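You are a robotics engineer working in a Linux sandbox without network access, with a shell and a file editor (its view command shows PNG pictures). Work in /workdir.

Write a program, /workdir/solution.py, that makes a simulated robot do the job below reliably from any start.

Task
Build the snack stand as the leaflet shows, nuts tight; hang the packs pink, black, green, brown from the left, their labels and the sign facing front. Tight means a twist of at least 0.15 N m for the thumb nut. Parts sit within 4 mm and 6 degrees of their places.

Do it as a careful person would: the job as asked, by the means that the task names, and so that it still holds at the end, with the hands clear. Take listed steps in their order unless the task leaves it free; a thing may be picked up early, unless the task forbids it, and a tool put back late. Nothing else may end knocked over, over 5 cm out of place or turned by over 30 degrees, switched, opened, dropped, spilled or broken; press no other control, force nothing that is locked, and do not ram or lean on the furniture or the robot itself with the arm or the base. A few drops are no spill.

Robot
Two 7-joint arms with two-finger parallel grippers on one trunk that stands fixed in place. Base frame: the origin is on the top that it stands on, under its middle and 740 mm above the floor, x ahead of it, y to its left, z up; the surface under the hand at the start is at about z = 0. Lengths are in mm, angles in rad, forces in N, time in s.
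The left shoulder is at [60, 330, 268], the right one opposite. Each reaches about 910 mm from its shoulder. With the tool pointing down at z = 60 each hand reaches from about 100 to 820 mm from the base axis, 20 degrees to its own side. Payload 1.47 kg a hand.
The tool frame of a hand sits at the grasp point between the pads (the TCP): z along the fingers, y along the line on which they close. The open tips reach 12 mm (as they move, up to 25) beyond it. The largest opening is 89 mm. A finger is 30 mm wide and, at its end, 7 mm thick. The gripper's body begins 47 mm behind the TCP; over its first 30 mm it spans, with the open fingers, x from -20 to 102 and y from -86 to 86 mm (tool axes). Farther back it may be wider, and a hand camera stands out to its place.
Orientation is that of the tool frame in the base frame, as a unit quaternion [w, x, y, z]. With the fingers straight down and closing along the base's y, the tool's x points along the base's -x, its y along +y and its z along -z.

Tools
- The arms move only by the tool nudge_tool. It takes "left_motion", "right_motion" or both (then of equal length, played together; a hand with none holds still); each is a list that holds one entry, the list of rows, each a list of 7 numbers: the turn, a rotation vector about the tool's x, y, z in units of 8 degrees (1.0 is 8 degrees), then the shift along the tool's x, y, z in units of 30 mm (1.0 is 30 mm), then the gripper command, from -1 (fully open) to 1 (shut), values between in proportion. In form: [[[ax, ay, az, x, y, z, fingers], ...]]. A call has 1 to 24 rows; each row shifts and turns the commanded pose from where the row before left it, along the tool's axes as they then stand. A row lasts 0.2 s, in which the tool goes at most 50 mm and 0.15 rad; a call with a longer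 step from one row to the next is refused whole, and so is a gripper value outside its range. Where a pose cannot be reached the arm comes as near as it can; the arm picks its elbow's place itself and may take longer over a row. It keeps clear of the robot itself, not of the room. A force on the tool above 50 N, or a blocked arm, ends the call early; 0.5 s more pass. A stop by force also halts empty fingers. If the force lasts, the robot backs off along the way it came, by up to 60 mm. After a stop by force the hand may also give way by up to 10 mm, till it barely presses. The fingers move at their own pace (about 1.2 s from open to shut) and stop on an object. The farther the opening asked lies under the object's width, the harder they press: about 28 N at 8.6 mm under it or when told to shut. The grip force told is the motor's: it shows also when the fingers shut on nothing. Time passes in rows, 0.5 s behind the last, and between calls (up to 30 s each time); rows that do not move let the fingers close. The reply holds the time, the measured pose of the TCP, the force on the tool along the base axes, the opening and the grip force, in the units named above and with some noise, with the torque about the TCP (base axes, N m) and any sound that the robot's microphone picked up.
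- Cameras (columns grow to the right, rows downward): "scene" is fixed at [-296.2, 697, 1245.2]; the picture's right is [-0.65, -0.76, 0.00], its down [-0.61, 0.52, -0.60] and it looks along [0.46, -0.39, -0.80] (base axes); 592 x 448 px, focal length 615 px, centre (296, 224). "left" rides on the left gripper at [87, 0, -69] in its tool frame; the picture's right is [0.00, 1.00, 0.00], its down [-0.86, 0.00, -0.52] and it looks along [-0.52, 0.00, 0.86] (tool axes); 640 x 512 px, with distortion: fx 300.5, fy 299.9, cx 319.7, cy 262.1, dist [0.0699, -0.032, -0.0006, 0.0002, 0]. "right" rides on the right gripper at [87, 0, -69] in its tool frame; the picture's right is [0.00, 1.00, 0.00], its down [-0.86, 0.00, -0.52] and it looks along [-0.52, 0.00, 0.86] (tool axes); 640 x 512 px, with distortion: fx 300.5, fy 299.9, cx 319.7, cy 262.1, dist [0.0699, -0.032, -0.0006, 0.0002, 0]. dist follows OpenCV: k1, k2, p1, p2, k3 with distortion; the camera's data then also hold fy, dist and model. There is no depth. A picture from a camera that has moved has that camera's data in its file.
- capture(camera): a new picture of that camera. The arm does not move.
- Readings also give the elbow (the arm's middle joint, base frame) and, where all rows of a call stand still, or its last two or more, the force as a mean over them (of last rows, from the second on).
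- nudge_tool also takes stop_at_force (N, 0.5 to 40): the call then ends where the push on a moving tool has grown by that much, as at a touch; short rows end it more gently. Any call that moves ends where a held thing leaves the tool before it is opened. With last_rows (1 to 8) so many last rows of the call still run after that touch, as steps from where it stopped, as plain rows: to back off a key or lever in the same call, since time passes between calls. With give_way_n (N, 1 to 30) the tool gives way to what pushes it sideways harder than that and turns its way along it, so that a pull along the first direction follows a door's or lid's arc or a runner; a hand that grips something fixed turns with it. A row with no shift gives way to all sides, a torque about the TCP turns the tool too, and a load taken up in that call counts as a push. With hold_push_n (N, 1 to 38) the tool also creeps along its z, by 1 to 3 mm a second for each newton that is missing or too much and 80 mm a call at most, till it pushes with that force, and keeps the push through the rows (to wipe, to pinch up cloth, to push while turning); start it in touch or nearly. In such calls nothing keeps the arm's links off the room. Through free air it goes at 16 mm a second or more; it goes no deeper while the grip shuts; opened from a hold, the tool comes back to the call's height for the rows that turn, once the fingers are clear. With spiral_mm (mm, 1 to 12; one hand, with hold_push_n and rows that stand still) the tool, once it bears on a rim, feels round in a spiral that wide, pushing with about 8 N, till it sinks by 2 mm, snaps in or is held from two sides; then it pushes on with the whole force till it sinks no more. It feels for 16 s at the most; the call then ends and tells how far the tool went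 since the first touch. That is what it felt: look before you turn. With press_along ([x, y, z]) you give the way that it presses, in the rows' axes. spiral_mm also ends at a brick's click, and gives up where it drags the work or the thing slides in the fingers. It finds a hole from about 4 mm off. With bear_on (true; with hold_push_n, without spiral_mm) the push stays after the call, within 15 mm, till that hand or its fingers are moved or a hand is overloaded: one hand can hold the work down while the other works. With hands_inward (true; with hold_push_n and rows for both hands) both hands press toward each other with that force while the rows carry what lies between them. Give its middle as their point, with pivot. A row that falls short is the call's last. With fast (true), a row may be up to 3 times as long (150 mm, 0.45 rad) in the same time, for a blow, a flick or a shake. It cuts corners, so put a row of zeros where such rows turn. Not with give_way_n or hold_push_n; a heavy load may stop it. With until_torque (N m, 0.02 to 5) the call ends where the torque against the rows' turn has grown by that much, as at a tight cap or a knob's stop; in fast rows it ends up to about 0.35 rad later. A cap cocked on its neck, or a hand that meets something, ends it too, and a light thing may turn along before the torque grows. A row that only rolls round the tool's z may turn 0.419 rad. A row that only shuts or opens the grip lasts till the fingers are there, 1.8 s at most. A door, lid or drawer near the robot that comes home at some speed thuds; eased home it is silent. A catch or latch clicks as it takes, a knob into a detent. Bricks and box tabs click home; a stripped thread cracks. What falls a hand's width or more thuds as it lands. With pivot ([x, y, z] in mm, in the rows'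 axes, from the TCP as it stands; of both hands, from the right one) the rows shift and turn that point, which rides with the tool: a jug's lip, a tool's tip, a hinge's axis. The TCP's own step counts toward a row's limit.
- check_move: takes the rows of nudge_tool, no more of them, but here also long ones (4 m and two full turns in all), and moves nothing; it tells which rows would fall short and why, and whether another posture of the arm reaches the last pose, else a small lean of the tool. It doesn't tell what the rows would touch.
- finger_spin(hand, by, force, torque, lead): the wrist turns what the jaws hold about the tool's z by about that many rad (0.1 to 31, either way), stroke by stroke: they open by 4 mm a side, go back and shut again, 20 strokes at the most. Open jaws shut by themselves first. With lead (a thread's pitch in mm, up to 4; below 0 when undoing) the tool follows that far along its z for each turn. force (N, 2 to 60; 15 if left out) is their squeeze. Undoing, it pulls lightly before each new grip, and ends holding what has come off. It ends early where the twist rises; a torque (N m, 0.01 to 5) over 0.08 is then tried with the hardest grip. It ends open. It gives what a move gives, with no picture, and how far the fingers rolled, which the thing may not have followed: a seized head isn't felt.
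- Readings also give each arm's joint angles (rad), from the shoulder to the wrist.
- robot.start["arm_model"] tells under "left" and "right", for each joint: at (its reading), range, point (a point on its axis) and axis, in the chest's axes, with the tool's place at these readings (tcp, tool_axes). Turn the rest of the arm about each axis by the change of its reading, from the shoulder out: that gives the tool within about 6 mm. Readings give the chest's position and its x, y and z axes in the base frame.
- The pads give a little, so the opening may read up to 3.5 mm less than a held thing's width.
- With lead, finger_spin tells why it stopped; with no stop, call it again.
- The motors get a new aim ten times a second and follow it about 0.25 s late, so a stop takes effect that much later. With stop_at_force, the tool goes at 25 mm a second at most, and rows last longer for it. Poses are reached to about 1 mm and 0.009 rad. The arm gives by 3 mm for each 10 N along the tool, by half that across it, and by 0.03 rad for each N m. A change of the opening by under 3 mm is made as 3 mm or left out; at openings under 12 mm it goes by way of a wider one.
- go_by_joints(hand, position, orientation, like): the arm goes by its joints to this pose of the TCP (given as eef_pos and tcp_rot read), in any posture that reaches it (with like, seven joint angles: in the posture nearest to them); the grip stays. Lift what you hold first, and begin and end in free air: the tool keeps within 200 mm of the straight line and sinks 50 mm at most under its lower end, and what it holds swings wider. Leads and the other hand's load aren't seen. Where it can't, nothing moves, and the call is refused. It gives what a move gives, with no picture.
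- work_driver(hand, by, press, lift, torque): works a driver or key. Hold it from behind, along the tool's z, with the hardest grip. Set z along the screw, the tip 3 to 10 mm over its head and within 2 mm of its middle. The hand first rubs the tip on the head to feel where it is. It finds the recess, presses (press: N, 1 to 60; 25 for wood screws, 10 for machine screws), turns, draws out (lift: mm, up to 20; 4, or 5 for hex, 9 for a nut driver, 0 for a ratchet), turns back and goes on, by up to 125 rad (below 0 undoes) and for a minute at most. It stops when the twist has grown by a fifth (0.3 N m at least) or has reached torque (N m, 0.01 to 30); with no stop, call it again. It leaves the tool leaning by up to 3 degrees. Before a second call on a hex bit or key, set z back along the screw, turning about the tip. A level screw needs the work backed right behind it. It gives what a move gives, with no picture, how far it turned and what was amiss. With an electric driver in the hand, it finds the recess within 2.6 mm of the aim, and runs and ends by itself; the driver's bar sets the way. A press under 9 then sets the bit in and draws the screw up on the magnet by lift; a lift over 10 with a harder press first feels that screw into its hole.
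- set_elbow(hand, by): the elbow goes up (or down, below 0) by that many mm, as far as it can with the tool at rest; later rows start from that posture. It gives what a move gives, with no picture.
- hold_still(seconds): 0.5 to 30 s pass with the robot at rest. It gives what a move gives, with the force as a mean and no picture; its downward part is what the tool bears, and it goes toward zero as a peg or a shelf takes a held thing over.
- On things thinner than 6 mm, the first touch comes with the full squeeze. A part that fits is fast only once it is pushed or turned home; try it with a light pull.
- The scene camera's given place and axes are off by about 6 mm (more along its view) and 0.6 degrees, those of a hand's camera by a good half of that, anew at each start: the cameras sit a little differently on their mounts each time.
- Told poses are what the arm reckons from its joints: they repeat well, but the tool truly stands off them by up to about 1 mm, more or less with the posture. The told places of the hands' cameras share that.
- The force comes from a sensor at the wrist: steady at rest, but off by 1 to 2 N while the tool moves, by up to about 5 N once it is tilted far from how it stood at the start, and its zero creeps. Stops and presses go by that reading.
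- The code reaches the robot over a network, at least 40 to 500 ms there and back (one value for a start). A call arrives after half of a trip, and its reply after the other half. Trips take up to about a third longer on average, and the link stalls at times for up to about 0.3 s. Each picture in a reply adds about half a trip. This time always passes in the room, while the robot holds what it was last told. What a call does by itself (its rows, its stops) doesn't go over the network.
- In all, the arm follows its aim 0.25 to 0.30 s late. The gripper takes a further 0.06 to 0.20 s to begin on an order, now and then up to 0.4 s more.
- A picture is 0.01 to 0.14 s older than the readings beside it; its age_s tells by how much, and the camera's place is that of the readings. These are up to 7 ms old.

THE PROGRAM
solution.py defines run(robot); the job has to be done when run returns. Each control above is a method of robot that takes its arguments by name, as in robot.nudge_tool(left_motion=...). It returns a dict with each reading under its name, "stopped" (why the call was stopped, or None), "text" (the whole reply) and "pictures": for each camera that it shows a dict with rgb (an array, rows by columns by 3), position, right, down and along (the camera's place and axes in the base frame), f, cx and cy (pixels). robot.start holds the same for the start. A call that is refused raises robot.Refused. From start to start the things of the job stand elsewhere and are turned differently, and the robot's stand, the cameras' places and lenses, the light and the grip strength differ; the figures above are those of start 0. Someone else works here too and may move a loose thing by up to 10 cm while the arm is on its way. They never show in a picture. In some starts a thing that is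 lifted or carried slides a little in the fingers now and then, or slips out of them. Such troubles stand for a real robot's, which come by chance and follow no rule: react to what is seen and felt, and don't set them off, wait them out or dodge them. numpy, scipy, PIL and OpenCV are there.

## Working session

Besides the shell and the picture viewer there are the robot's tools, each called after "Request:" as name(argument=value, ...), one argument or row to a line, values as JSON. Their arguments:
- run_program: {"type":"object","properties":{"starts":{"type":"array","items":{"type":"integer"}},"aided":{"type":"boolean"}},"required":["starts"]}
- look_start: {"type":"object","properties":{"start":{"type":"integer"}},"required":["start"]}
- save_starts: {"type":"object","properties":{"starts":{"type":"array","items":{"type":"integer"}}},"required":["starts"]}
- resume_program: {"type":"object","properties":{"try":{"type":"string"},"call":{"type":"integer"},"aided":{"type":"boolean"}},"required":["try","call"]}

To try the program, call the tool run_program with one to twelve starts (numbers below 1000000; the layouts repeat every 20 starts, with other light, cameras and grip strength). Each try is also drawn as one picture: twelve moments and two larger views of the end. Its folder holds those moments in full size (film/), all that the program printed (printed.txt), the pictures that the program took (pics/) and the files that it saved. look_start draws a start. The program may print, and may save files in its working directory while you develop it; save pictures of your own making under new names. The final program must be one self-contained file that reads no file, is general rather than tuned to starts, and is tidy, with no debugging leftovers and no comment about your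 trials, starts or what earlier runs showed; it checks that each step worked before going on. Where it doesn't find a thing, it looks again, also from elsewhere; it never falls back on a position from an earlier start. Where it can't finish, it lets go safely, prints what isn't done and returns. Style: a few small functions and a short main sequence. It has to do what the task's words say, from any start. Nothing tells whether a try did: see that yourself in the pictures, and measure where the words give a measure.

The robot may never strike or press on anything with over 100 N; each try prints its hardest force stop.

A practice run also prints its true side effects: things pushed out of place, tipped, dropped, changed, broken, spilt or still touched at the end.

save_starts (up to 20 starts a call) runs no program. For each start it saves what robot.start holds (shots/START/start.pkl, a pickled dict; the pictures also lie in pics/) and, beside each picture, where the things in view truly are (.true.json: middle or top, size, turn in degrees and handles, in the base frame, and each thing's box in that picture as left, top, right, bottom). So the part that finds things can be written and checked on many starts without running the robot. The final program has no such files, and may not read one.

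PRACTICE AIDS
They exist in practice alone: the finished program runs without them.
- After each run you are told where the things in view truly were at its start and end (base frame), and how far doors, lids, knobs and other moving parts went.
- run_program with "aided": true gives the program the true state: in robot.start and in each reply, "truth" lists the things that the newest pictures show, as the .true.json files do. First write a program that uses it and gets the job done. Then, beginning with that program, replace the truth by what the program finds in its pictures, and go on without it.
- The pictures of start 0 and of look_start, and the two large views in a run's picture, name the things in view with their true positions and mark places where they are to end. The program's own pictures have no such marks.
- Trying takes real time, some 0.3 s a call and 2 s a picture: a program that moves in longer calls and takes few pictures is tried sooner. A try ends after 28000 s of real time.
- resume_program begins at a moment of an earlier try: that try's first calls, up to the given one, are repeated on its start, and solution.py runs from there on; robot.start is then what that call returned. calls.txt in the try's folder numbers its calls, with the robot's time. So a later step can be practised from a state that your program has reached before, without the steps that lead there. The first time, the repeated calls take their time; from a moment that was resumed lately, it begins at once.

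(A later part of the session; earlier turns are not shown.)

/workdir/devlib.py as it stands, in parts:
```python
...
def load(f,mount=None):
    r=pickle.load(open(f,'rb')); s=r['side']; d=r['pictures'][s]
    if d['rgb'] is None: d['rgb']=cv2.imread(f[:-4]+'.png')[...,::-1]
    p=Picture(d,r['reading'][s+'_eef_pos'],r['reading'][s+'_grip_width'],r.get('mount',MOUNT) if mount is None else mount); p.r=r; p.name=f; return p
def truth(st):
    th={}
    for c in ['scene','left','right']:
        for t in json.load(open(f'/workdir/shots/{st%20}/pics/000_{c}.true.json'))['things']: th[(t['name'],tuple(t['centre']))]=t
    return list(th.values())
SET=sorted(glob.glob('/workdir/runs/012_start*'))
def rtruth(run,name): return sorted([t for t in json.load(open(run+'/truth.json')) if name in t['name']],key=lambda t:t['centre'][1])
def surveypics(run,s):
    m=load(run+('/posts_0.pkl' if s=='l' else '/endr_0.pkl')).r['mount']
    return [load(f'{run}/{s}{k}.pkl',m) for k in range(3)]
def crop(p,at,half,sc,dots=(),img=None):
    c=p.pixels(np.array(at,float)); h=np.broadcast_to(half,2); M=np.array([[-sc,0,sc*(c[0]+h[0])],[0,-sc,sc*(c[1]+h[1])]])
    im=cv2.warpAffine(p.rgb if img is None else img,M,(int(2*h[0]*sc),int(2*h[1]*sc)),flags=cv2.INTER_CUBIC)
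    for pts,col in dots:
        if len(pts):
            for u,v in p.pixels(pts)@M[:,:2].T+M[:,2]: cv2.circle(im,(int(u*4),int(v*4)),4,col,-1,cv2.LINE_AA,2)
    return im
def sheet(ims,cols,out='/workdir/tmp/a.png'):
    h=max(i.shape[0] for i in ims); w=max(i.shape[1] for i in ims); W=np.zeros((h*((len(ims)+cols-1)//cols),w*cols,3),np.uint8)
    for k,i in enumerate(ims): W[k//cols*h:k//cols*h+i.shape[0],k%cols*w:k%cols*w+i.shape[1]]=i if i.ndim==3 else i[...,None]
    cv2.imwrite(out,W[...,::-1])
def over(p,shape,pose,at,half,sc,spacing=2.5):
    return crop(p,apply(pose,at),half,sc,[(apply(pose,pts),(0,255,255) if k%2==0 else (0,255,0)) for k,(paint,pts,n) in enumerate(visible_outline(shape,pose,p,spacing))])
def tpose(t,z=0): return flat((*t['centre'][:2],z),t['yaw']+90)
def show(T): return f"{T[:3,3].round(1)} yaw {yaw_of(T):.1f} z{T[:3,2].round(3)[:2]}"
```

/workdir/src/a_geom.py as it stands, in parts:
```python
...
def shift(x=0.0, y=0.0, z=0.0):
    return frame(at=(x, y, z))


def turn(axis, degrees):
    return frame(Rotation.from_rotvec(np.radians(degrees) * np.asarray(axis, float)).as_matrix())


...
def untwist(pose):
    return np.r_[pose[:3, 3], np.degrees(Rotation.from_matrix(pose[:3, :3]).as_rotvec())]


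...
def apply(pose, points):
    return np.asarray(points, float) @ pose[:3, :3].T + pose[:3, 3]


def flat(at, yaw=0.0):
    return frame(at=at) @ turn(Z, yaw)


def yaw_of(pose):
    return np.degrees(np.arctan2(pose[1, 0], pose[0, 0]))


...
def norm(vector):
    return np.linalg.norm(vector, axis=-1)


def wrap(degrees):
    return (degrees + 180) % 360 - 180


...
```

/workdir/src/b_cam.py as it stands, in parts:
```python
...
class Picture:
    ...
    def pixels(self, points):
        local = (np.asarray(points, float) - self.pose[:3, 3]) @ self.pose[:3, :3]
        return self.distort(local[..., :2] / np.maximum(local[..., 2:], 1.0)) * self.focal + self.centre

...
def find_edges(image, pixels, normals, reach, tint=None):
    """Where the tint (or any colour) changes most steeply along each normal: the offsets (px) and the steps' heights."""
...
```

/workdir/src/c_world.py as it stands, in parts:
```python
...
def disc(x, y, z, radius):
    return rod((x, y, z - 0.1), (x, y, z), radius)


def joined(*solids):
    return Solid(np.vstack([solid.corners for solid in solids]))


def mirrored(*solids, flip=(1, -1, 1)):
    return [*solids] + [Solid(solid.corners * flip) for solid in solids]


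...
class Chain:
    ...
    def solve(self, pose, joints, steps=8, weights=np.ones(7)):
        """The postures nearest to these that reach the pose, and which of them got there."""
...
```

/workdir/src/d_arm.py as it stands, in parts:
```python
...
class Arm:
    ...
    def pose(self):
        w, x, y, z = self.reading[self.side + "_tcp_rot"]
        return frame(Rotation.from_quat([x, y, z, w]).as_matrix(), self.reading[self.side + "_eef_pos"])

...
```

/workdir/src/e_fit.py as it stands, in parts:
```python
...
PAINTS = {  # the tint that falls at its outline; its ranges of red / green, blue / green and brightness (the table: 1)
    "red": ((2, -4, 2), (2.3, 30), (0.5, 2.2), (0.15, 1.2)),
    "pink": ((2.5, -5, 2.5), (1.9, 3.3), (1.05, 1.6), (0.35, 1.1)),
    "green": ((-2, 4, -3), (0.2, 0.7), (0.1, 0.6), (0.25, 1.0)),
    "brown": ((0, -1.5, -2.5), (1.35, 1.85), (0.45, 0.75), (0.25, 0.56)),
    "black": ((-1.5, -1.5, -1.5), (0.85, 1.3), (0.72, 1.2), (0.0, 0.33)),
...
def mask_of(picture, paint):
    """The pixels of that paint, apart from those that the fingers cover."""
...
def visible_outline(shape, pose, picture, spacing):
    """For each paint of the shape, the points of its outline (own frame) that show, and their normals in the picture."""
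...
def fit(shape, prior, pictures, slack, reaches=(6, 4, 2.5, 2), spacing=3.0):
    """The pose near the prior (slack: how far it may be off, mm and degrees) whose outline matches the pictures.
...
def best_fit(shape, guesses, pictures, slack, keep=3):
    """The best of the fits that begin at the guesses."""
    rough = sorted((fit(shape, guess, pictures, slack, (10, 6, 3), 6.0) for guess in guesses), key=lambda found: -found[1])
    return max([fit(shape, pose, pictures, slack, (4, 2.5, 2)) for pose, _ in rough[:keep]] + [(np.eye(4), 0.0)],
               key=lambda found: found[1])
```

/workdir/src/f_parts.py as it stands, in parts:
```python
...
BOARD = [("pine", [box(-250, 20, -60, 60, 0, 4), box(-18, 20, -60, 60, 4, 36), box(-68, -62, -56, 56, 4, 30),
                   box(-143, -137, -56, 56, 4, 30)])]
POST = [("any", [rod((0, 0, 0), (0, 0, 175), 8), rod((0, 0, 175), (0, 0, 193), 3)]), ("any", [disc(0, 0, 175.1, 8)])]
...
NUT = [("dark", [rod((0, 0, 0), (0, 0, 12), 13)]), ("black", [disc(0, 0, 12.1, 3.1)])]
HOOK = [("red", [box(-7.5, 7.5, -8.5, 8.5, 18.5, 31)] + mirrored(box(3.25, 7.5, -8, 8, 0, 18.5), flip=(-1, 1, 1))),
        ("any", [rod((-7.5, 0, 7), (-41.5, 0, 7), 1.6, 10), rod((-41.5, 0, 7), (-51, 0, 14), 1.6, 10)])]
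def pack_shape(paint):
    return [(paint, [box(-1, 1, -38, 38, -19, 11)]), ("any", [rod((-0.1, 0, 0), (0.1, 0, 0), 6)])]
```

View /workdir/tmp/a.png

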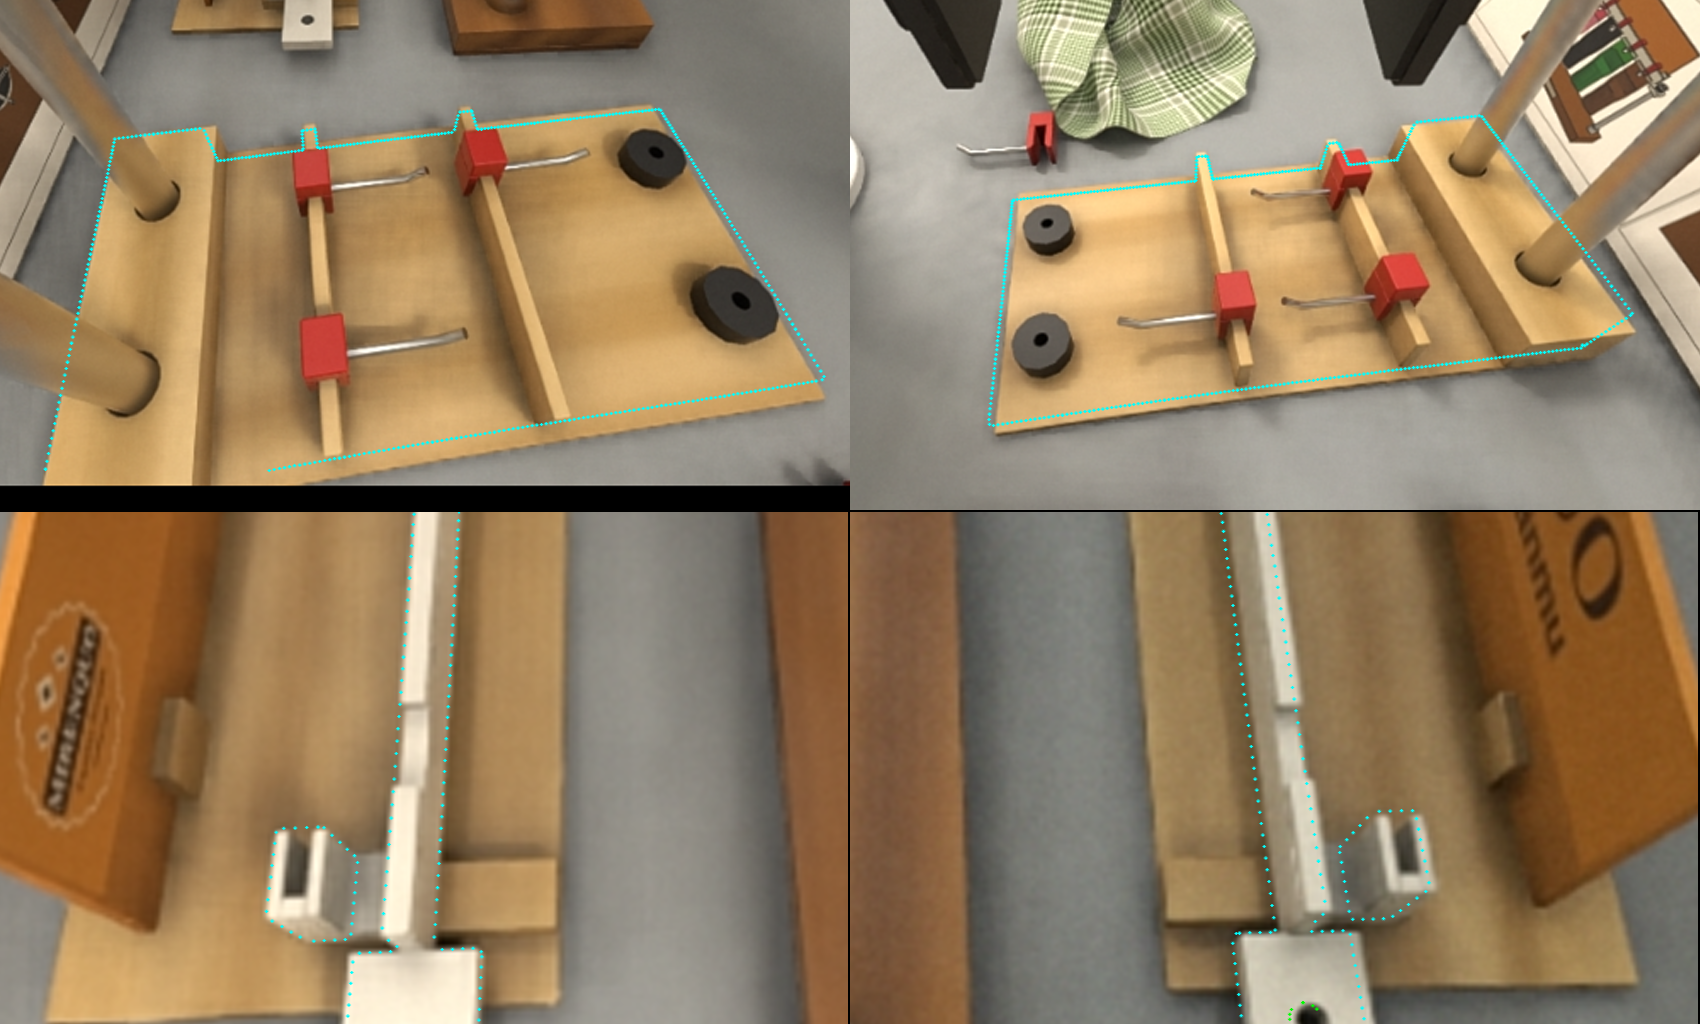

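```bash
cd /workdir
cat >> src/e_fit.py <<'EOF'


def middle_of(pictures, paint, near, size):
    """Where the patch of the paint that is nearest to this point lies, as far as the pictures show it."""
    system, target = np.eye(3) * 0.01, np.asarray(near) * 0.01
    for picture in pictures:
        _, _, stats, middles = cv2.connectedComponentsWithStats(mask_of(picture, paint))
        way = near - picture.pose[:3, 3]
        area = stats[:, 4] * (norm(way) / picture.focal[0] / size) ** 2
        rays = picture.rays(middles[(area > 0.25) & (area < 2.5)])
        if len(rays) and norm(np.cross(rays, way)).min() < 30:
            ray = rays[norm(np.cross(rays, way)).argmin()]
            system = system + np.eye(3) - np.outer(ray, ray)
            target = target + (np.eye(3) - np.outer(ray, ray)) @ picture.pose[:3, 3]
    return np.linalg.solve(system, target)
EOF
sed -i 's/^BOARD = .*/BOARD = [("pine", [box(-246, 22, -65, 65, 0, 4), box(-21, 22, -65, 65, 4, 36), box(-68, -62, -58, 58, 4, 30),/; s/box(-143, -137, -56, 56, 4, 30)/box(-143, -137, -58, 58, 4, 30)/' src/f_parts.py
cat > /tmp/t.py <<'EOF'
exec(open('/workdir/devlib.py').read())
LV=(20,20,.3,.1,.1,6)
ims=[];D={'hook':[],'nut':[],'post':[],'pack':[],'board':[],'rail':[],'base':[]}
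def pics(run,pat): return [load(f) for f in sorted(glob.glob(f'{run}/{pat}.pkl'))]
for run in SET:
    for k,t in enumerate(rtruth(run,'hook')):
        P=pics(run,f'hook{k}_?')
        if not P: continue
        t0=time.time(); near=np.array(t['centre']); 
        if t['tilt']<30: near=apply(tpose(t,t['centre'][2]),(22,0,0))
        else: near[2]=9
        c=middle_of(P,'red',near,23)
        G=[flat(c,y)@r@shift(z=-16) for y in range(0,360,30) for r in(np.eye(4),turn(X,90),turn(X,-90),turn(Y,90))]
        T,s=best_fit(HOOK,G,P,(5,5,5,15,15,15),5); D['hook'].append((T,P))
        print(run[-3:],k,len(P),(apply(T,(-22,0,15.5))-t['centre']).round(1),'tilt',round(np.degrees(np.arccos(T[2,2])),1),t['tilt'],'yaw',round(wrap(yaw_of(T)-90-t['yaw']),1),round(s,2),round(time.time()-t0,1))
        if t['tilt']>5 or s<0.55: ims.append(over(P[0],HOOK,T,(-15,0,15),48,3))
    for k,t in enumerate(rtruth(run,'nut')):
        P=pics(run,f'nut{k}_?'); c=middle_of(P,'dark',np.array(t['centre']),26)
        T,s=best_fit(NUT,[flat(c-(0,0,6))],P,(5,5,5,10,10,.1)); D['nut'].append((T,P))
        print('   nut',len(P),(apply(T,(0,0,6))-t['centre']).round(1),'tilt',round(np.degrees(np.arccos(T[2,2])),1),t['tilt'],round(s,2))
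    for t in rtruth(run,'post'):
        P=pics(run,'posts_?'); T,s=fit(POST,flat(np.array(t['centre'])-(1,-1,97)),P,(2,2,1,1,1,.1)); D['post'].append((T,P))
        print('   post',(apply(T,(0,0,96.5))-t['centre']).round(1),untwist(T)[3:5].round(2),round(s,2))
    for n,paint in(('pink','pink'),('spiral','black'),('green','green'),('choc','brown')):
        t=rtruth(run,n)[0]; P=pics(run,'packs?_0'); T,s=fit(pack_shape(paint),tpose(t,138),P,(5,5,2,2,2,5)); D['pack'].append((T,P,paint))
        if run in SET[:2]: print('   pack',untwist(inv(tpose(t,138))@T).round(1),round(s,2))
    ps=rtruth(run,'post'); D['board'].append((flat((*np.mean([t['centre'] for t in ps],0)[:2],0),ps[0]['yaw']+90),pics(run,'hook[12]_?')))
    for e in 'lr':
        D['rail'].append((tpose(rtruth(run,'notched')[0],14)@shift(-6),pics(run,f'end{e}_0')+surveypics(run,e))); D['base'].append((tpose(rtruth(run,'stand base')[0]),pics(run,f'end{e}_0')+surveypics(run,e)))
import builtins; builtins.D=D
pickle.dump({k:[(d[0],[(p.name,p.tool,p.pose) for p in d[1]],*d[2:]) for d in v] for k,v in D.items()},open('/workdir/tmp/D.pkl','wb'))
sheet(ims,6)
EOF
python3 /tmp/t.py | cut -c1-90 | paste - - | expand -t 75
```

```text
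100 0 2 [-0.1 -0.4 -1.7] tilt 90.8 90 yaw -145.2 0.68 1.0                  100 1 2 [-0.9  0.9 -0.6] tilt 0.3 0 yaw 0.2 0.55 0.9
100 2 2 [-0.3 -0.1 -0.5] tilt 1.4 0 yaw -1.5 0.64 0.9                      100 3 2 [-0.5 -0.2  0.2] tilt 1.2 0 yaw 0.2 0.68 0.9
   nut 2 [-0.2 -0.   0. ] tilt 0.6 0 0.9                                      nut 1 [-1.7 -1.6 -2.9] tilt 0.7 0 0.82
   post [-0.4  0.2 -2.8] [-0.1   0.03] 0.65                                   post [-0.5 -0.4 -3.3] [-0.33  0.31] 0.68
   pack [ 1.1  0.2 -0.9  0.3 -3.5 -0.6] 0.69                                  pack [ 0.9 -0.  -1.4 -0.1  1.7 -0.4] 0.75
   pack [ 1.  -0.7 -0.5  0.1 -3.3 -0.4] 0.74                                  pack [-1.1 -1.2 -2.3 -0.5  0.3 -0.6] 0.63
101 0 2 [-1.   0.9 -1.9] tilt 0.3 0 yaw -0.1 0.7 0.9                       101 1 2 [-0.4  0.5 -1.7] tilt 0.9 0 yaw -1.1 0.72 0.9
101 2 2 [-0.5  0.4 -1.6] tilt 1.1 0 yaw -1.0 0.7 0.9                       101 3 2 [-1.4  0.1 -2.9] tilt 90.6 90 yaw -170.6 0.69 0.9
   nut 2 [-0.1  1.  -0.3] tilt 2.0 0 0.78                                     nut 2 [-1.   0.1 -1.1] tilt 0.4 0 0.9
   post [-1.4  0.4 -3.4] [-0.28  0.13] 0.57                                   post [-1.2  0.3 -1.7] [-0.65  0.26] 0.59
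   pack [ 0.3 -1.  -1.3 -0.2 -4.4  0.3] 0.74                                  pack [-0.8 -0.  -0.9 -0.1  2.7  0.1] 0.78
   pack [ 0.3 -0.4 -0.9  0.  -3.4  0.1] 0.75                                  pack [-0.3 -0.2 -2.6 -1.4  3.8 -0.9] 0.69
102 0 1 [-0.4 -0.8 -3.9] tilt 1.8 0 yaw -1.6 0.51 0.5                      102 1 2 [-0.9 -0.2 -0.4] tilt 0.8 1 yaw 0.0 0.73 0.9
102 2 2 [-0.7  0.6  0.3] tilt 0.5 0 yaw -0.4 0.72 0.9                      102 3 2 [-0.6  0.1 -0.9] tilt 0.7 0 yaw -0.4 0.7 0.9
   nut 2 [-0.8  0.6 -0.8] tilt 0.2 0 0.9                                      nut 2 [-0.9  0.6 -1.1] tilt 0.3 0 0.88
   post [-1.2 -0.  -2.9] [0.06 0.17] 0.61                                     post [-0.6 -0.3 -2.7] [-0.29 -0.05] 0.64
103 0 2 [ 0.5 -0.4 -0.2] tilt 1.6 0 yaw -0.5 0.7 0.9                       103 1 2 [0.  0.3 0.1] tilt 1.4 0 yaw -1.5 0.66 0.9
103 2 2 [0.3 0.6 0.2] tilt 1.3 0 yaw -1.4 0.68 0.9                         103 3 2 [ 0.9  0.7 -0.6] tilt 90.5 90 yaw 115.9 0.72 0.9
   nut 2 [ 0.3 -0.2 -0.2] tilt 0.8 0 0.91                                     nut 2 [-1.   0.5 -1.2] tilt 0.8 0 0.88
   post [-0.1  0.2 -3.2] [-0.07  0.1 ] 0.68                                   post [ 0.1 -0.4 -3. ] [-0.21  0.18] 0.69
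104 0 2 [-1.   0.3 -0.9] tilt 90.2 90 yaw -91.4 0.7 0.9                    104 1 2 [-0.5 -0.2 -0.4] tilt 0.5 0 yaw 0.9 0.69 0.9
104 2 2 [-0.1 -0.8 -0.6] tilt 1.0 0 yaw 0.5 0.74 0.9                       104 3 2 [-0.8 -0.3 -2.4] tilt 17.8 19 yaw 0.8 0.69 0.9
   nut 2 [-1.1 -0.3 -0.6] tilt 0.8 0 0.87                                     nut 2 [-0.7 -0.3 -0.5] tilt 1.1 0 0.89
   post [-1.2 -0.1 -3.9] [ 0.03 -0.11] 0.7                                    post [-0.5 -0.  -2.6] [-0.43  0.11] 0.62
109 0 2 [0.5 0.  0.1] tilt 0.3 1 yaw 0.2 0.67 0.9                          109 1 2 [ 1.1 -0.2 -0.5] tilt 1.2 0 yaw 0.5 0.7 0.9
109 2 1 [ 0.1 -1.1  0.8] tilt 92.2 90 yaw -84.5 0.75 0.4                   109 3 2 [ 0.   1.2 -1.4] tilt 1.2 0 yaw -0.3 0.66 0.9
   nut 2 [-0.1 -1.1 -0.6] tilt 11.7 11 0.82                                   nut 2 [ 0.1  0.1 -0.6] tilt 11.1 11 0.87
   post [ 0.9 -0.2 -2.9] [-0.1   0.04] 0.68                                   post [ 0.7 -0.4 -3.1] [-0.26 -0.04] 0.65
114 0 2 [0.7 0.1 0. ] tilt 1.0 0 yaw 0.1 0.75 0.9                          114 1 2 [ 1.2 -0.7  0.5] tilt 1.3 0 yaw 1.4 0.7 0.9
114 2 2 [ 1.7 -0.3  1.9] tilt 8.6 0 yaw -3.9 0.53 0.9                      114 3 2 [ 0.4 -0.6 -0.2] tilt 91.9 90 yaw -100.6 0.73 0.9
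   nut 2 [ 0.6 -0.2 -0.1] tilt 0.5 0 0.89                                     nut 2 [ 0.3 -0.1 -0.6] tilt 0.5 0 0.9
   post [ 0.2 -0.4 -2.9] [-0.15  0.06] 0.64                                   post [ 0.2 -0.5 -2.8] [-0.35  0.04] 0.64
117 0 2 [-0.7 -0.5 -3.7] tilt 11.2 17 yaw 2.4 0.55 0.9                     117 1 2 [ 0.4 -0.1 -0.9] tilt 0.6 0 yaw 0.2 0.73 0.9
117 2 2 [ 0.3 -0.3  0. ] tilt 1.2 0 yaw 0.1 0.72 0.9                          nut 2 [-0.6 -0.1 -0.4] tilt 0.8 0 0.9
   nut 2 [-0.5 -0.3 -0.3] tilt 11.2 11 0.91                                   post [-0.5  0.2 -3.2] [-0.15  0.08] 0.76
   post [-0.4  0.1 -3.4] [-0.27  0.21] 0.76                                
```

View /workdir/tmp/a.png

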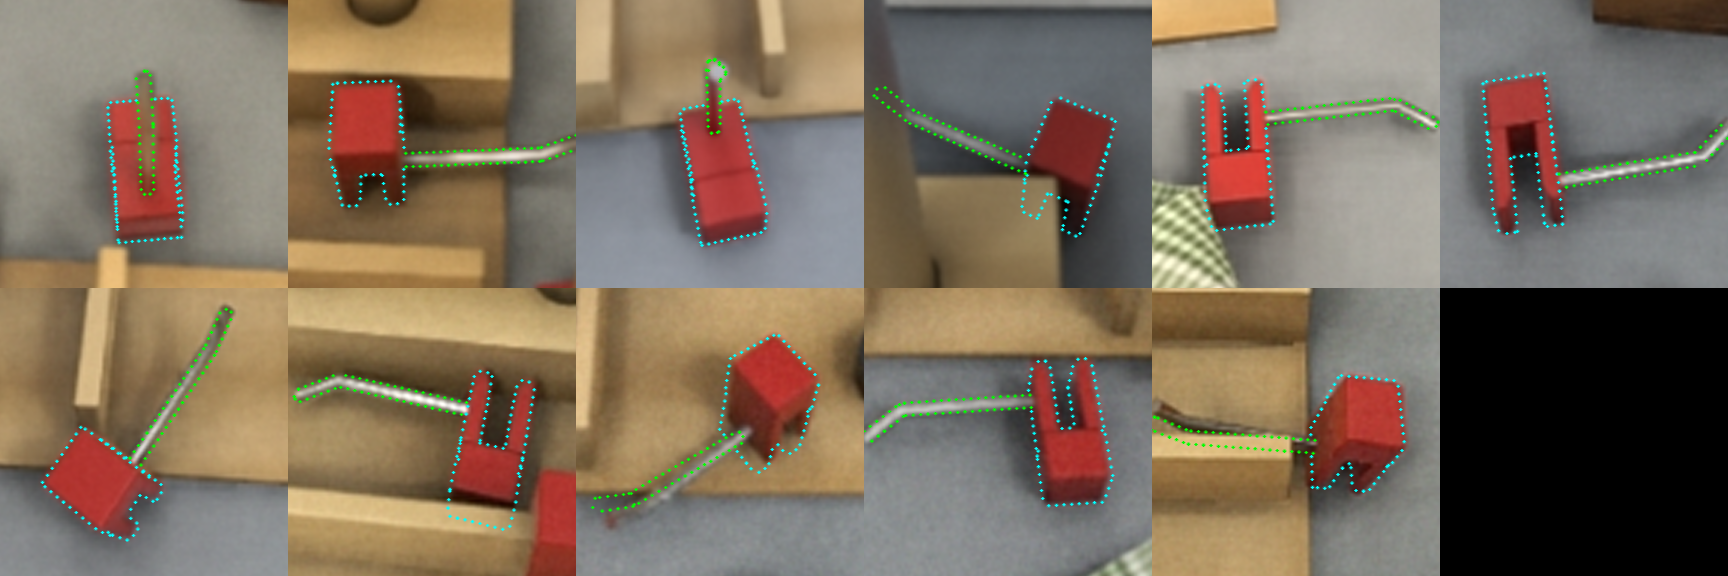

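```bash
cd /workdir; cat > dims.py <<'EOF'
exec(open('/workdir/devlib.py').read())
DD=pickle.load(open('/workdir/tmp/D.pkl','rb'))
def get(kind,idx):
    out=[]
    for i in idx:
        d=DD[kind][i]; P=[]
        for n,tool,pose in d[1]: p=load(n); p.pose=pose; P.append(p)
        out.append([d[0],P,*d[2:]])
    return out
def resid(shape,T,P):
    tot=0;n=0
    for p in P:
        for paint,pts,nr in visible_outline(shape,T,p,1.5):
            o,st=find_edges(p.even,p.pixels(apply(T,pts)),nr,2,PAINTS[paint][0]); tot+=(np.clip((st-.15)/.6,0,1)*np.exp(-.5*(o/.7)**2)).sum(); n+=len(o)
    return tot/max(n,1)
def opt(fn,p,data,slack,rounds=(1,.6,.4,.3)):
    p=dict(p)
    for h in rounds:
        for d in data: d[0]=fit(fn(*d[2:],**p),d[0],d[1],slack,(3,2,2))[0]
        f=lambda q:np.mean([resid(fn(*d[2:],**q),d[0],d[1]) for d in data])
        for k in p:
            v=[f({**p,k:p[k]+s*h}) for s in(-1,0,1)]; c=v[0]-2*v[1]+v[2]
            p[k]+=h*(np.clip(.5*(v[0]-v[2])/c,-1.5,1.5) if c<0 else np.sign(v[2]-v[0]))
    print(fn.__name__,{k:round(float(v),2) for k,v in p.items()},round(f(p),3),'z',np.round([d[0][2,3] for d in data],1),flush=True)
def hook(d,wh,wc,slot,neck,top,pz,px,tx,tz,r,ch): 
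    cheek=joined(box(slot,d,-wc,wc,3,neck),box(slot+ch,d,-wc,wc,0,neck))
    return [("red",[box(-d,d,-wh,wh,neck,top)]+mirrored(cheek,flip=(-1,1,1))),("any",[rod((-d,0,pz),(-px,0,pz),r,10),rod((-px,0,pz),(-tx,0,tz),r,10)])]
def nut(r,h,hole): return [("dark",[rod((0,0,0),(0,0,h),r)]),("black",[disc(0,0,h+.1,hole)])]
def post(r,sh,rs): return [("any",[rod((0,0,36),(0,0,sh),r),rod((0,0,sh),(0,0,193),rs)]),("any",[disc(0,0,sh+.1,r)])]
def pack(paint,t,w,lo,hi,r): return [(paint,[box(-t,t,-w,w,lo,hi)]),("any",[rod((-.1,0,0),(.1,0,0),r)])]
def board(x0,x1,w,bx,bh,b1,b2,bw,bz): return [("pine",[box(x0,x1,-w,w,0,4),box(bx,x1,-w,w,4,bh),box(b1-2.7,b1+2.7,-bw,bw,4,bz),box(b2-2.7,b2+2.7,-bw,bw,4,bz)])]
def base(d,w,h,sx,sy,sz,r): return [("teak",[box(-d,d,-w,w,0,h)]),("dark",mirrored(disc(sx,sy,sz,r)))]
def rail(t,top,pw,p0,p1,pz,hy,hr,c0,c1,cy0,cy1,cz,n1,n2,nw,nz):
    return [("white",[box(-t,t,-p0,p0,0,nz),box(-t,t,-n1+nw,n1-nw,0,top)]+mirrored(box(-t,t,n1+nw,n2-nw,0,top),box(-t,t,n2+nw,p0,0,top),box(-pw,pw,p0,p1,0,pz),box(c0,c1,cy0,cy1,0,cz),box(t,c0,cy0,cy1,0,4))),("dark",mirrored(disc(0,hy,pz+.1,hr)))]
if __name__=='__main__':
  for k in sys.argv[1:]:
    if k=='hook': opt(hook,dict(d=7.4,wh=8.3,wc=8.1,slot=3.25,neck=18.5,top=31,pz=7,px=41.5,tx=51,tz=14,r=1.6,ch=1),get('hook',[0,2,3,4,5,7,12,14,15,16,17,18,19,24,27]),(2,2,2,3,3,3))
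    if k=='nut': opt(nut,dict(r=13,h=12,hole=3.1),get('nut',[0,2,3,4,5,6,7,10,11,14,15]),(2,2,2,3,3,.1))
    if k=='post': opt(post,dict(r=8,sh=174,rs=3),get('post',range(0,16,2)),(2,2,2,1,1,.1))
    if k=='pack': opt(pack,dict(t=1,w=38,lo=-19,hi=11,r=6),get('pack',range(0,32,3)),(2,2,2,3,3,3))
    if k=='board': opt(board,dict(x0=-246,x1=22,w=65,bx=-21,bh=36,b1=-65,b2=-140,bw=58,bz=30),get('board',range(0,8,2)),(.3,.3,.3,.1,.1,.3),(2,1,1,.5))
    if k=='base': opt(base,dict(d=55,w=215,h=20,sx=23,sy=190,sz=36,r=8.3),get('base',range(0,16,3)),(2,2,.1,.1,.1,1))
    if k=='rail': opt(rail,dict(t=2.7,top=27,pw=13.5,p0=170,p1=206,pz=6,hy=190,hr=3.6,c0=16,c1=25.5,cy0=148,cy1=166,cz=30,n1=41,n2=123,nw=9.5,nz=24),get('rail',[0,3,6,9,13,14]),(2,2,.1,.1,.1,1))
EOF
(python3 dims.py hook nut post pack > tmp/d1.txt 2>&1 &) ; python3 dims.py board base rail; sleep 5; cat tmp/d1.txt
```

```text
board {'x0': -245.94, 'x1': 20.64, 'w': 64.75, 'bx': -20.73, 'bh': 35.3, 'b1': -63.83, 'b2': -139.17, 'bw': 59.8, 'bz': 29.91} 0.681 z [-0.8 -1.1 -0.7 -0.1]
base {'d': 54.78, 'w': 215.17, 'h': 20.56, 'sx': 22.31, 'sy': 190.3, 'sz': 35.18, 'r': 8.02} 0.829 z [ 0.3  0.1 -0.1  0.2  0.1  0.1]
rail {'t': 2.85, 'top': 28.2, 'pw': 13.74, 'p0': 169.97, 'p1': 205.63, 'pz': 8.13, 'hy': 189.89, 'hr': 3.29, 'c0': 15.37, 'c1': 25.75, 'cy0': 148.2, 'cy1': 165.87, 'cz': 30.09, 'n1': 42.54, 'n2': 125.07, 'nw': 9.92, 'nz': 23.12} 0.84 z [14.1 14.4 14.  14.1 14.  14.1]
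hook {'d': 7.22, 'wh': 8.25, 'wc': 8.36, 'slot': 3.83, 'neck': 19.32, 'top': 30.57, 'pz': 7.89, 'px': 40.83, 'tx': 49.92, 'tz': 14.18, 'r': 0.92, 'ch': 2.09} 0.698 z [ 7.2  3.7 10.8 -1.1  9.3  5.2 10.5 10.1  8.4  8.  10.1  3.3  0.9 -0.2  8.9]
nut {'r': 12.72, 'h': 11.9, 'hole': 2.91} 0.917 z [0.  3.7 3.  3.3 3.  3.9 2.8 1.6 1.6 3.6 1.9]
post {'r': 7.99, 'sh': 173.7, 'rs': 2.95} 0.704 z [2.2 1.  1.6 1.6 0.5 1.5 1.7 1.5]
Traceback (most recent call last):
  File "/workdir/dims.py", line 40, in <module>
    if k=='pack': opt(pack,dict(t=1,w=38,lo=-19,hi=11,r=6),get('pack',range(0,32,3)),(2,2,2,3,3,3))
                  ~~~^^^^^^^^^^^^^^^^^^^^^^^^^^^^^^^^^^^^^^^^^^^^^^^^^^^^^^^^^^^^^^^^^^^^^^^^^^^^^^
  File "/workdir/dims.py", line 22, in opt
    v=[f({**p,k:p[k]+s*h}) for s in(-1,0,1)]; c=v[0]-2*v[1]+v[2]
       ~^^^^^^^^^^^^^^^^^^
  File "/workdir/dims.py", line 20, in <lambda>
    f=lambda q:np.mean([resid(fn(*d[2:],**q),d[0],d[1]) for d in data])
                              ~~^^^^^^^^^^^^
  File "/workdir/dims.py", line 30, in pack
    def pack(paint,t,w,lo,hi,r): return [(paint,[box(-t,t,-w,w,lo,hi)]),("any",[rod((-.1,0,0),(.1,0,0),r)])]
                                                 ~~~^^^^^^^^^^^^^^^^^
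  File "/workdir/src/c_world.py", line 39, in box
    return Solid(list(itertools.product((x0, x1), (y0, y1), (z0, z1))))
  File "/workdir/src/c_world.py", line 10, in __init__
    hull = ConvexHull(self.corners)
  File "scipy/spatial/_qhull.pyx", line 2492, in scipy.spatial._qhull.ConvexHull.__init__
  File "scipy/spatial/_qhull.pyx", line 356, in scipy.spatial._qhull._Qhull.__init__
scipy.spatial._qhull.QhullError: QH6013 qhull input error: input is less than 3-dimensional since all points have the same x coordinate    0

While executing:  | qhull i Qt
Options selected for Qhull 2020.2.r 2020/08/31:
  run-id 861156991  incidence  Qtriangulate  _pre-merge  _zero-centrum
  _max-width 76  Error-roundoff 4.7e-14  _one-merge 3.3e-13
  _near-inside 1.6e-12  Visible-distance 9.4e-14  U-max-coplanar 9.4e-14
  Width-outside 1.9e-13  _wide-facet 5.6e-13  _maxoutside 3.7e-13
```

```bash
cd /workdir; sed -i 's/dict(t=1,w=38,lo=-19,hi=11,r=6)/dict(t=1.2,w=38,lo=-19,hi=11,r=6)/; s/box(-t,t,-w,w,lo,hi)/box(-abs(t)-.01,abs(t)+.01,-w,w,lo,hi)/' dims.py; python3 dims.py pack; cat > /tmp/t.py <<'EOF'
exec(open('/workdir/devlib.py').read())
R='/workdir/runs/007_start12/'
ims=[]
p=load(R+'032l.pkl'); ims+=[crop(p,apply(p.tool,(0,0,-10)),(40,55),6),crop(p,apply(p.tool,(0,0,172)),(30,41),8)]
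p=load(R+'050l.pkl'); ims+=[crop(p,apply(p.tool,(0,0,172)),(30,41),8)]
p=load(R+'026l.pkl'); ims+=[crop(p,apply(p.tool,(0,0,172)),(30,41),8)]
sheet(ims,4)
EOF
python3 /tmp/t.py
```

```text
pack {'t': 1.68, 'w': 37.42, 'lo': -19.16, 'hi': 11.34, 'r': 6.72} 0.702 z [136.8 135.6 136.4 136.9 137.  136.2 136.  136.4 136.8 134.8 135.9]
```

View /workdir/tmp/a.png

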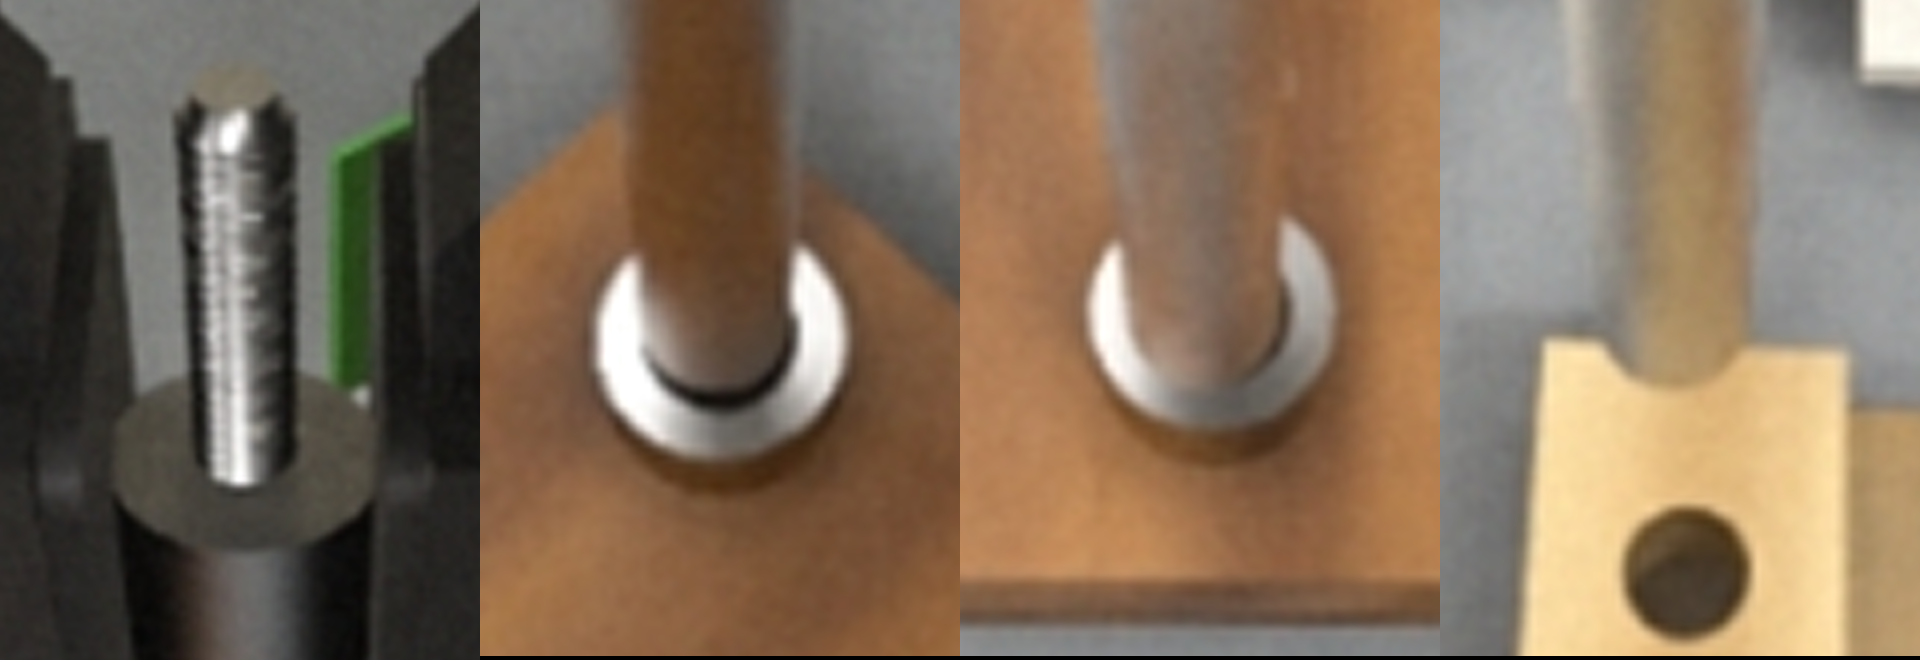

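```bash
cd /workdir
cat > src/f_parts.py <<'EOF'


# ---------------------------------------------------------------- the parts (x to the back, y to the left, z up)

SOCKET = [("any", [disc(0, 0, 0, 13)]), ("dark", [disc(0, 0, 0.1, 8.1)])]
SOCKETS = [shift(22.5, y, 35.5) for y in (190, -190)]
BASE = [("teak", [box(-55, 55, -215, 215, 0, 20.5)]), ("dark", mirrored(disc(22.5, 190, 35.5, 8.1)))]
BOARD = [("pine", [box(-246, 21, -65, 65, 0, 4), box(-21, 21, -65, 65, 4, 36), box(-67, -61, -60, 60, 4, 30),
                   box(-142, -136, -60, 60, 4, 30)])]
POST = [("any", [rod((0, 0, 0), (0, 0, 172), 8), joined(rod((0, 0, 172), (0, 0, 190.5), 3), disc(0, 0, 193, 2.1))]),
        ("any", [disc(0, 0, 172.1, 8)])]
NOTCHES = [shift(0, y, 3.7) for y in (125.5, 42, -42, -125.5)]
RAIL = [("white", [box(-2.9, 2.9, -170, 170, 0, 23), box(-2.9, 2.9, -32, 32, 0, 28)] + mirrored(
    box(-2.9, 2.9, 52, 115.5, 0, 28), box(-2.9, 2.9, 135.5, 170, 0, 28), box(-13.8, 13.8, 170, 205.8, 0, 8),
    box(15.4, 25.7, 148, 166, 0, 30), box(2.9, 15.4, 148, 166, 0, 4))), ("dark", mirrored(disc(0, 190, 8.1, 3.4)))]
SIGN = [("orange", [box(-2, 2, -161, 161, 0, 90)])]
NUT = [("dark", [rod((0, 0, 0), (0, 0, 12), 12.8)]), ("black", [disc(0, 0, 12.1, 3)])]
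CHEEK = joined(box(3.7, 7.3, -8.3, 8.3, 3, 19.3), box(5.6, 7.3, -8.3, 8.3, 0, 19.3))
PRONG = [rod((-7.3, 0, 7.9), (-41, 0, 7.9), 1.4, 10), rod((-41, 0, 7.9), (-50, 0, 14.2), 1.4, 10)]
HOOK = [("red", [box(-7.3, 7.3, -8.3, 8.3, 19.3, 30.6)] + mirrored(CHEEK, flip=(-1, 1, 1))), ("any", PRONG)]
PACKS = {paint: [(paint, [box(-1.5, 1.5, -37.7, 37.7, -19, 11.6)]), ("any", [rod((-0.1, 0, 0), (0.1, 0, 0), 6.7)])]
         for paint in ("pink", "black", "green", "brown")}
EOF
python3 - <<'EOF'
import json,glob
for r in sorted(glob.glob('/workdir/runs/012*')):
    th=json.load(open(r+'/truth.json'))
    f=lambda n:[(t['centre'],t['size'],t['yaw'],t['tilt']) for t in th if n in t['name']]
    print(r[-3:],f('leaflet'),f('towel'),f('sign')[0][0])
print({t['name'] for t in th})
EOF
```

```text
100 [] [] [450.0, -36.0, 50.0]
101 [] [] [431.0, -30.0, 50.0]
102 [] [] [472.0, -188.0, 50.0]
103 [] [] [485.0, -33.0, 50.0]
104 [] [] [485.0, -83.0, 50.0]
109 [] [] [429.0, -4.0, 50.0]
114 [] [] [431.0, -33.0, 50.0]
117 [] [] [488.0, -58.0, 50.0]
{'thumb nut', 'green wafer hang pack', 'stand base', 'hook', 'spiral biscuit hang pack', 'pouch tray', 'stand sign', 'rail rest', 'post', 'notched rail', 'chocolate wafer hang pack', 'pink wafer hang pack'}
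```

Request:
look_start(
  start=14,
)

```text
t: 0.0
left_eef_pos: [507.7, -24.2, 257.3]
left_tcp_rot: [0.0, 0.0, 1.0, 0.0]
left_ft_force: [0.1, 0.1, 0.1]
left_wrist_torque: [-0.01, 0.02, 0.0]
left_grip_width: 88.7
left_gripper_force: 0.0
left_joint angles: [0.48, 0.337, 0.23, 1.532, -0.079, 1.281, -2.421]
left_elbow: [183.0, 252.0, 528.1]
right_eef_pos: [445.9, -422.0, 271.5]
right_tcp_rot: [0.0, -0.001, 1.0, 0.0]
right_ft_force: [-0.1, 0.0, 0.1]
right_wrist_torque: [0.0, -0.02, 0.0]
right_grip_width: 88.7
right_gripper_force: 0.1
right_joint angles: [-1.173, -0.412, 0.808, 2.183, 0.309, 1.265, 2.637]
right_elbow: [63.0, -238.0, 551.0]
chest position: [-0.2, -0.1, 268.0]
chest axes: [[1.0, 0.0004, 0.0], [-0.0004, 1.0, 0.0], [0.0, 0.0, 1.0]]
pictures: runs/013_start14/pics/000_scene.png, runs/013_start14/pics/000_right.png, runs/013_start14/pics/000_left.png
```

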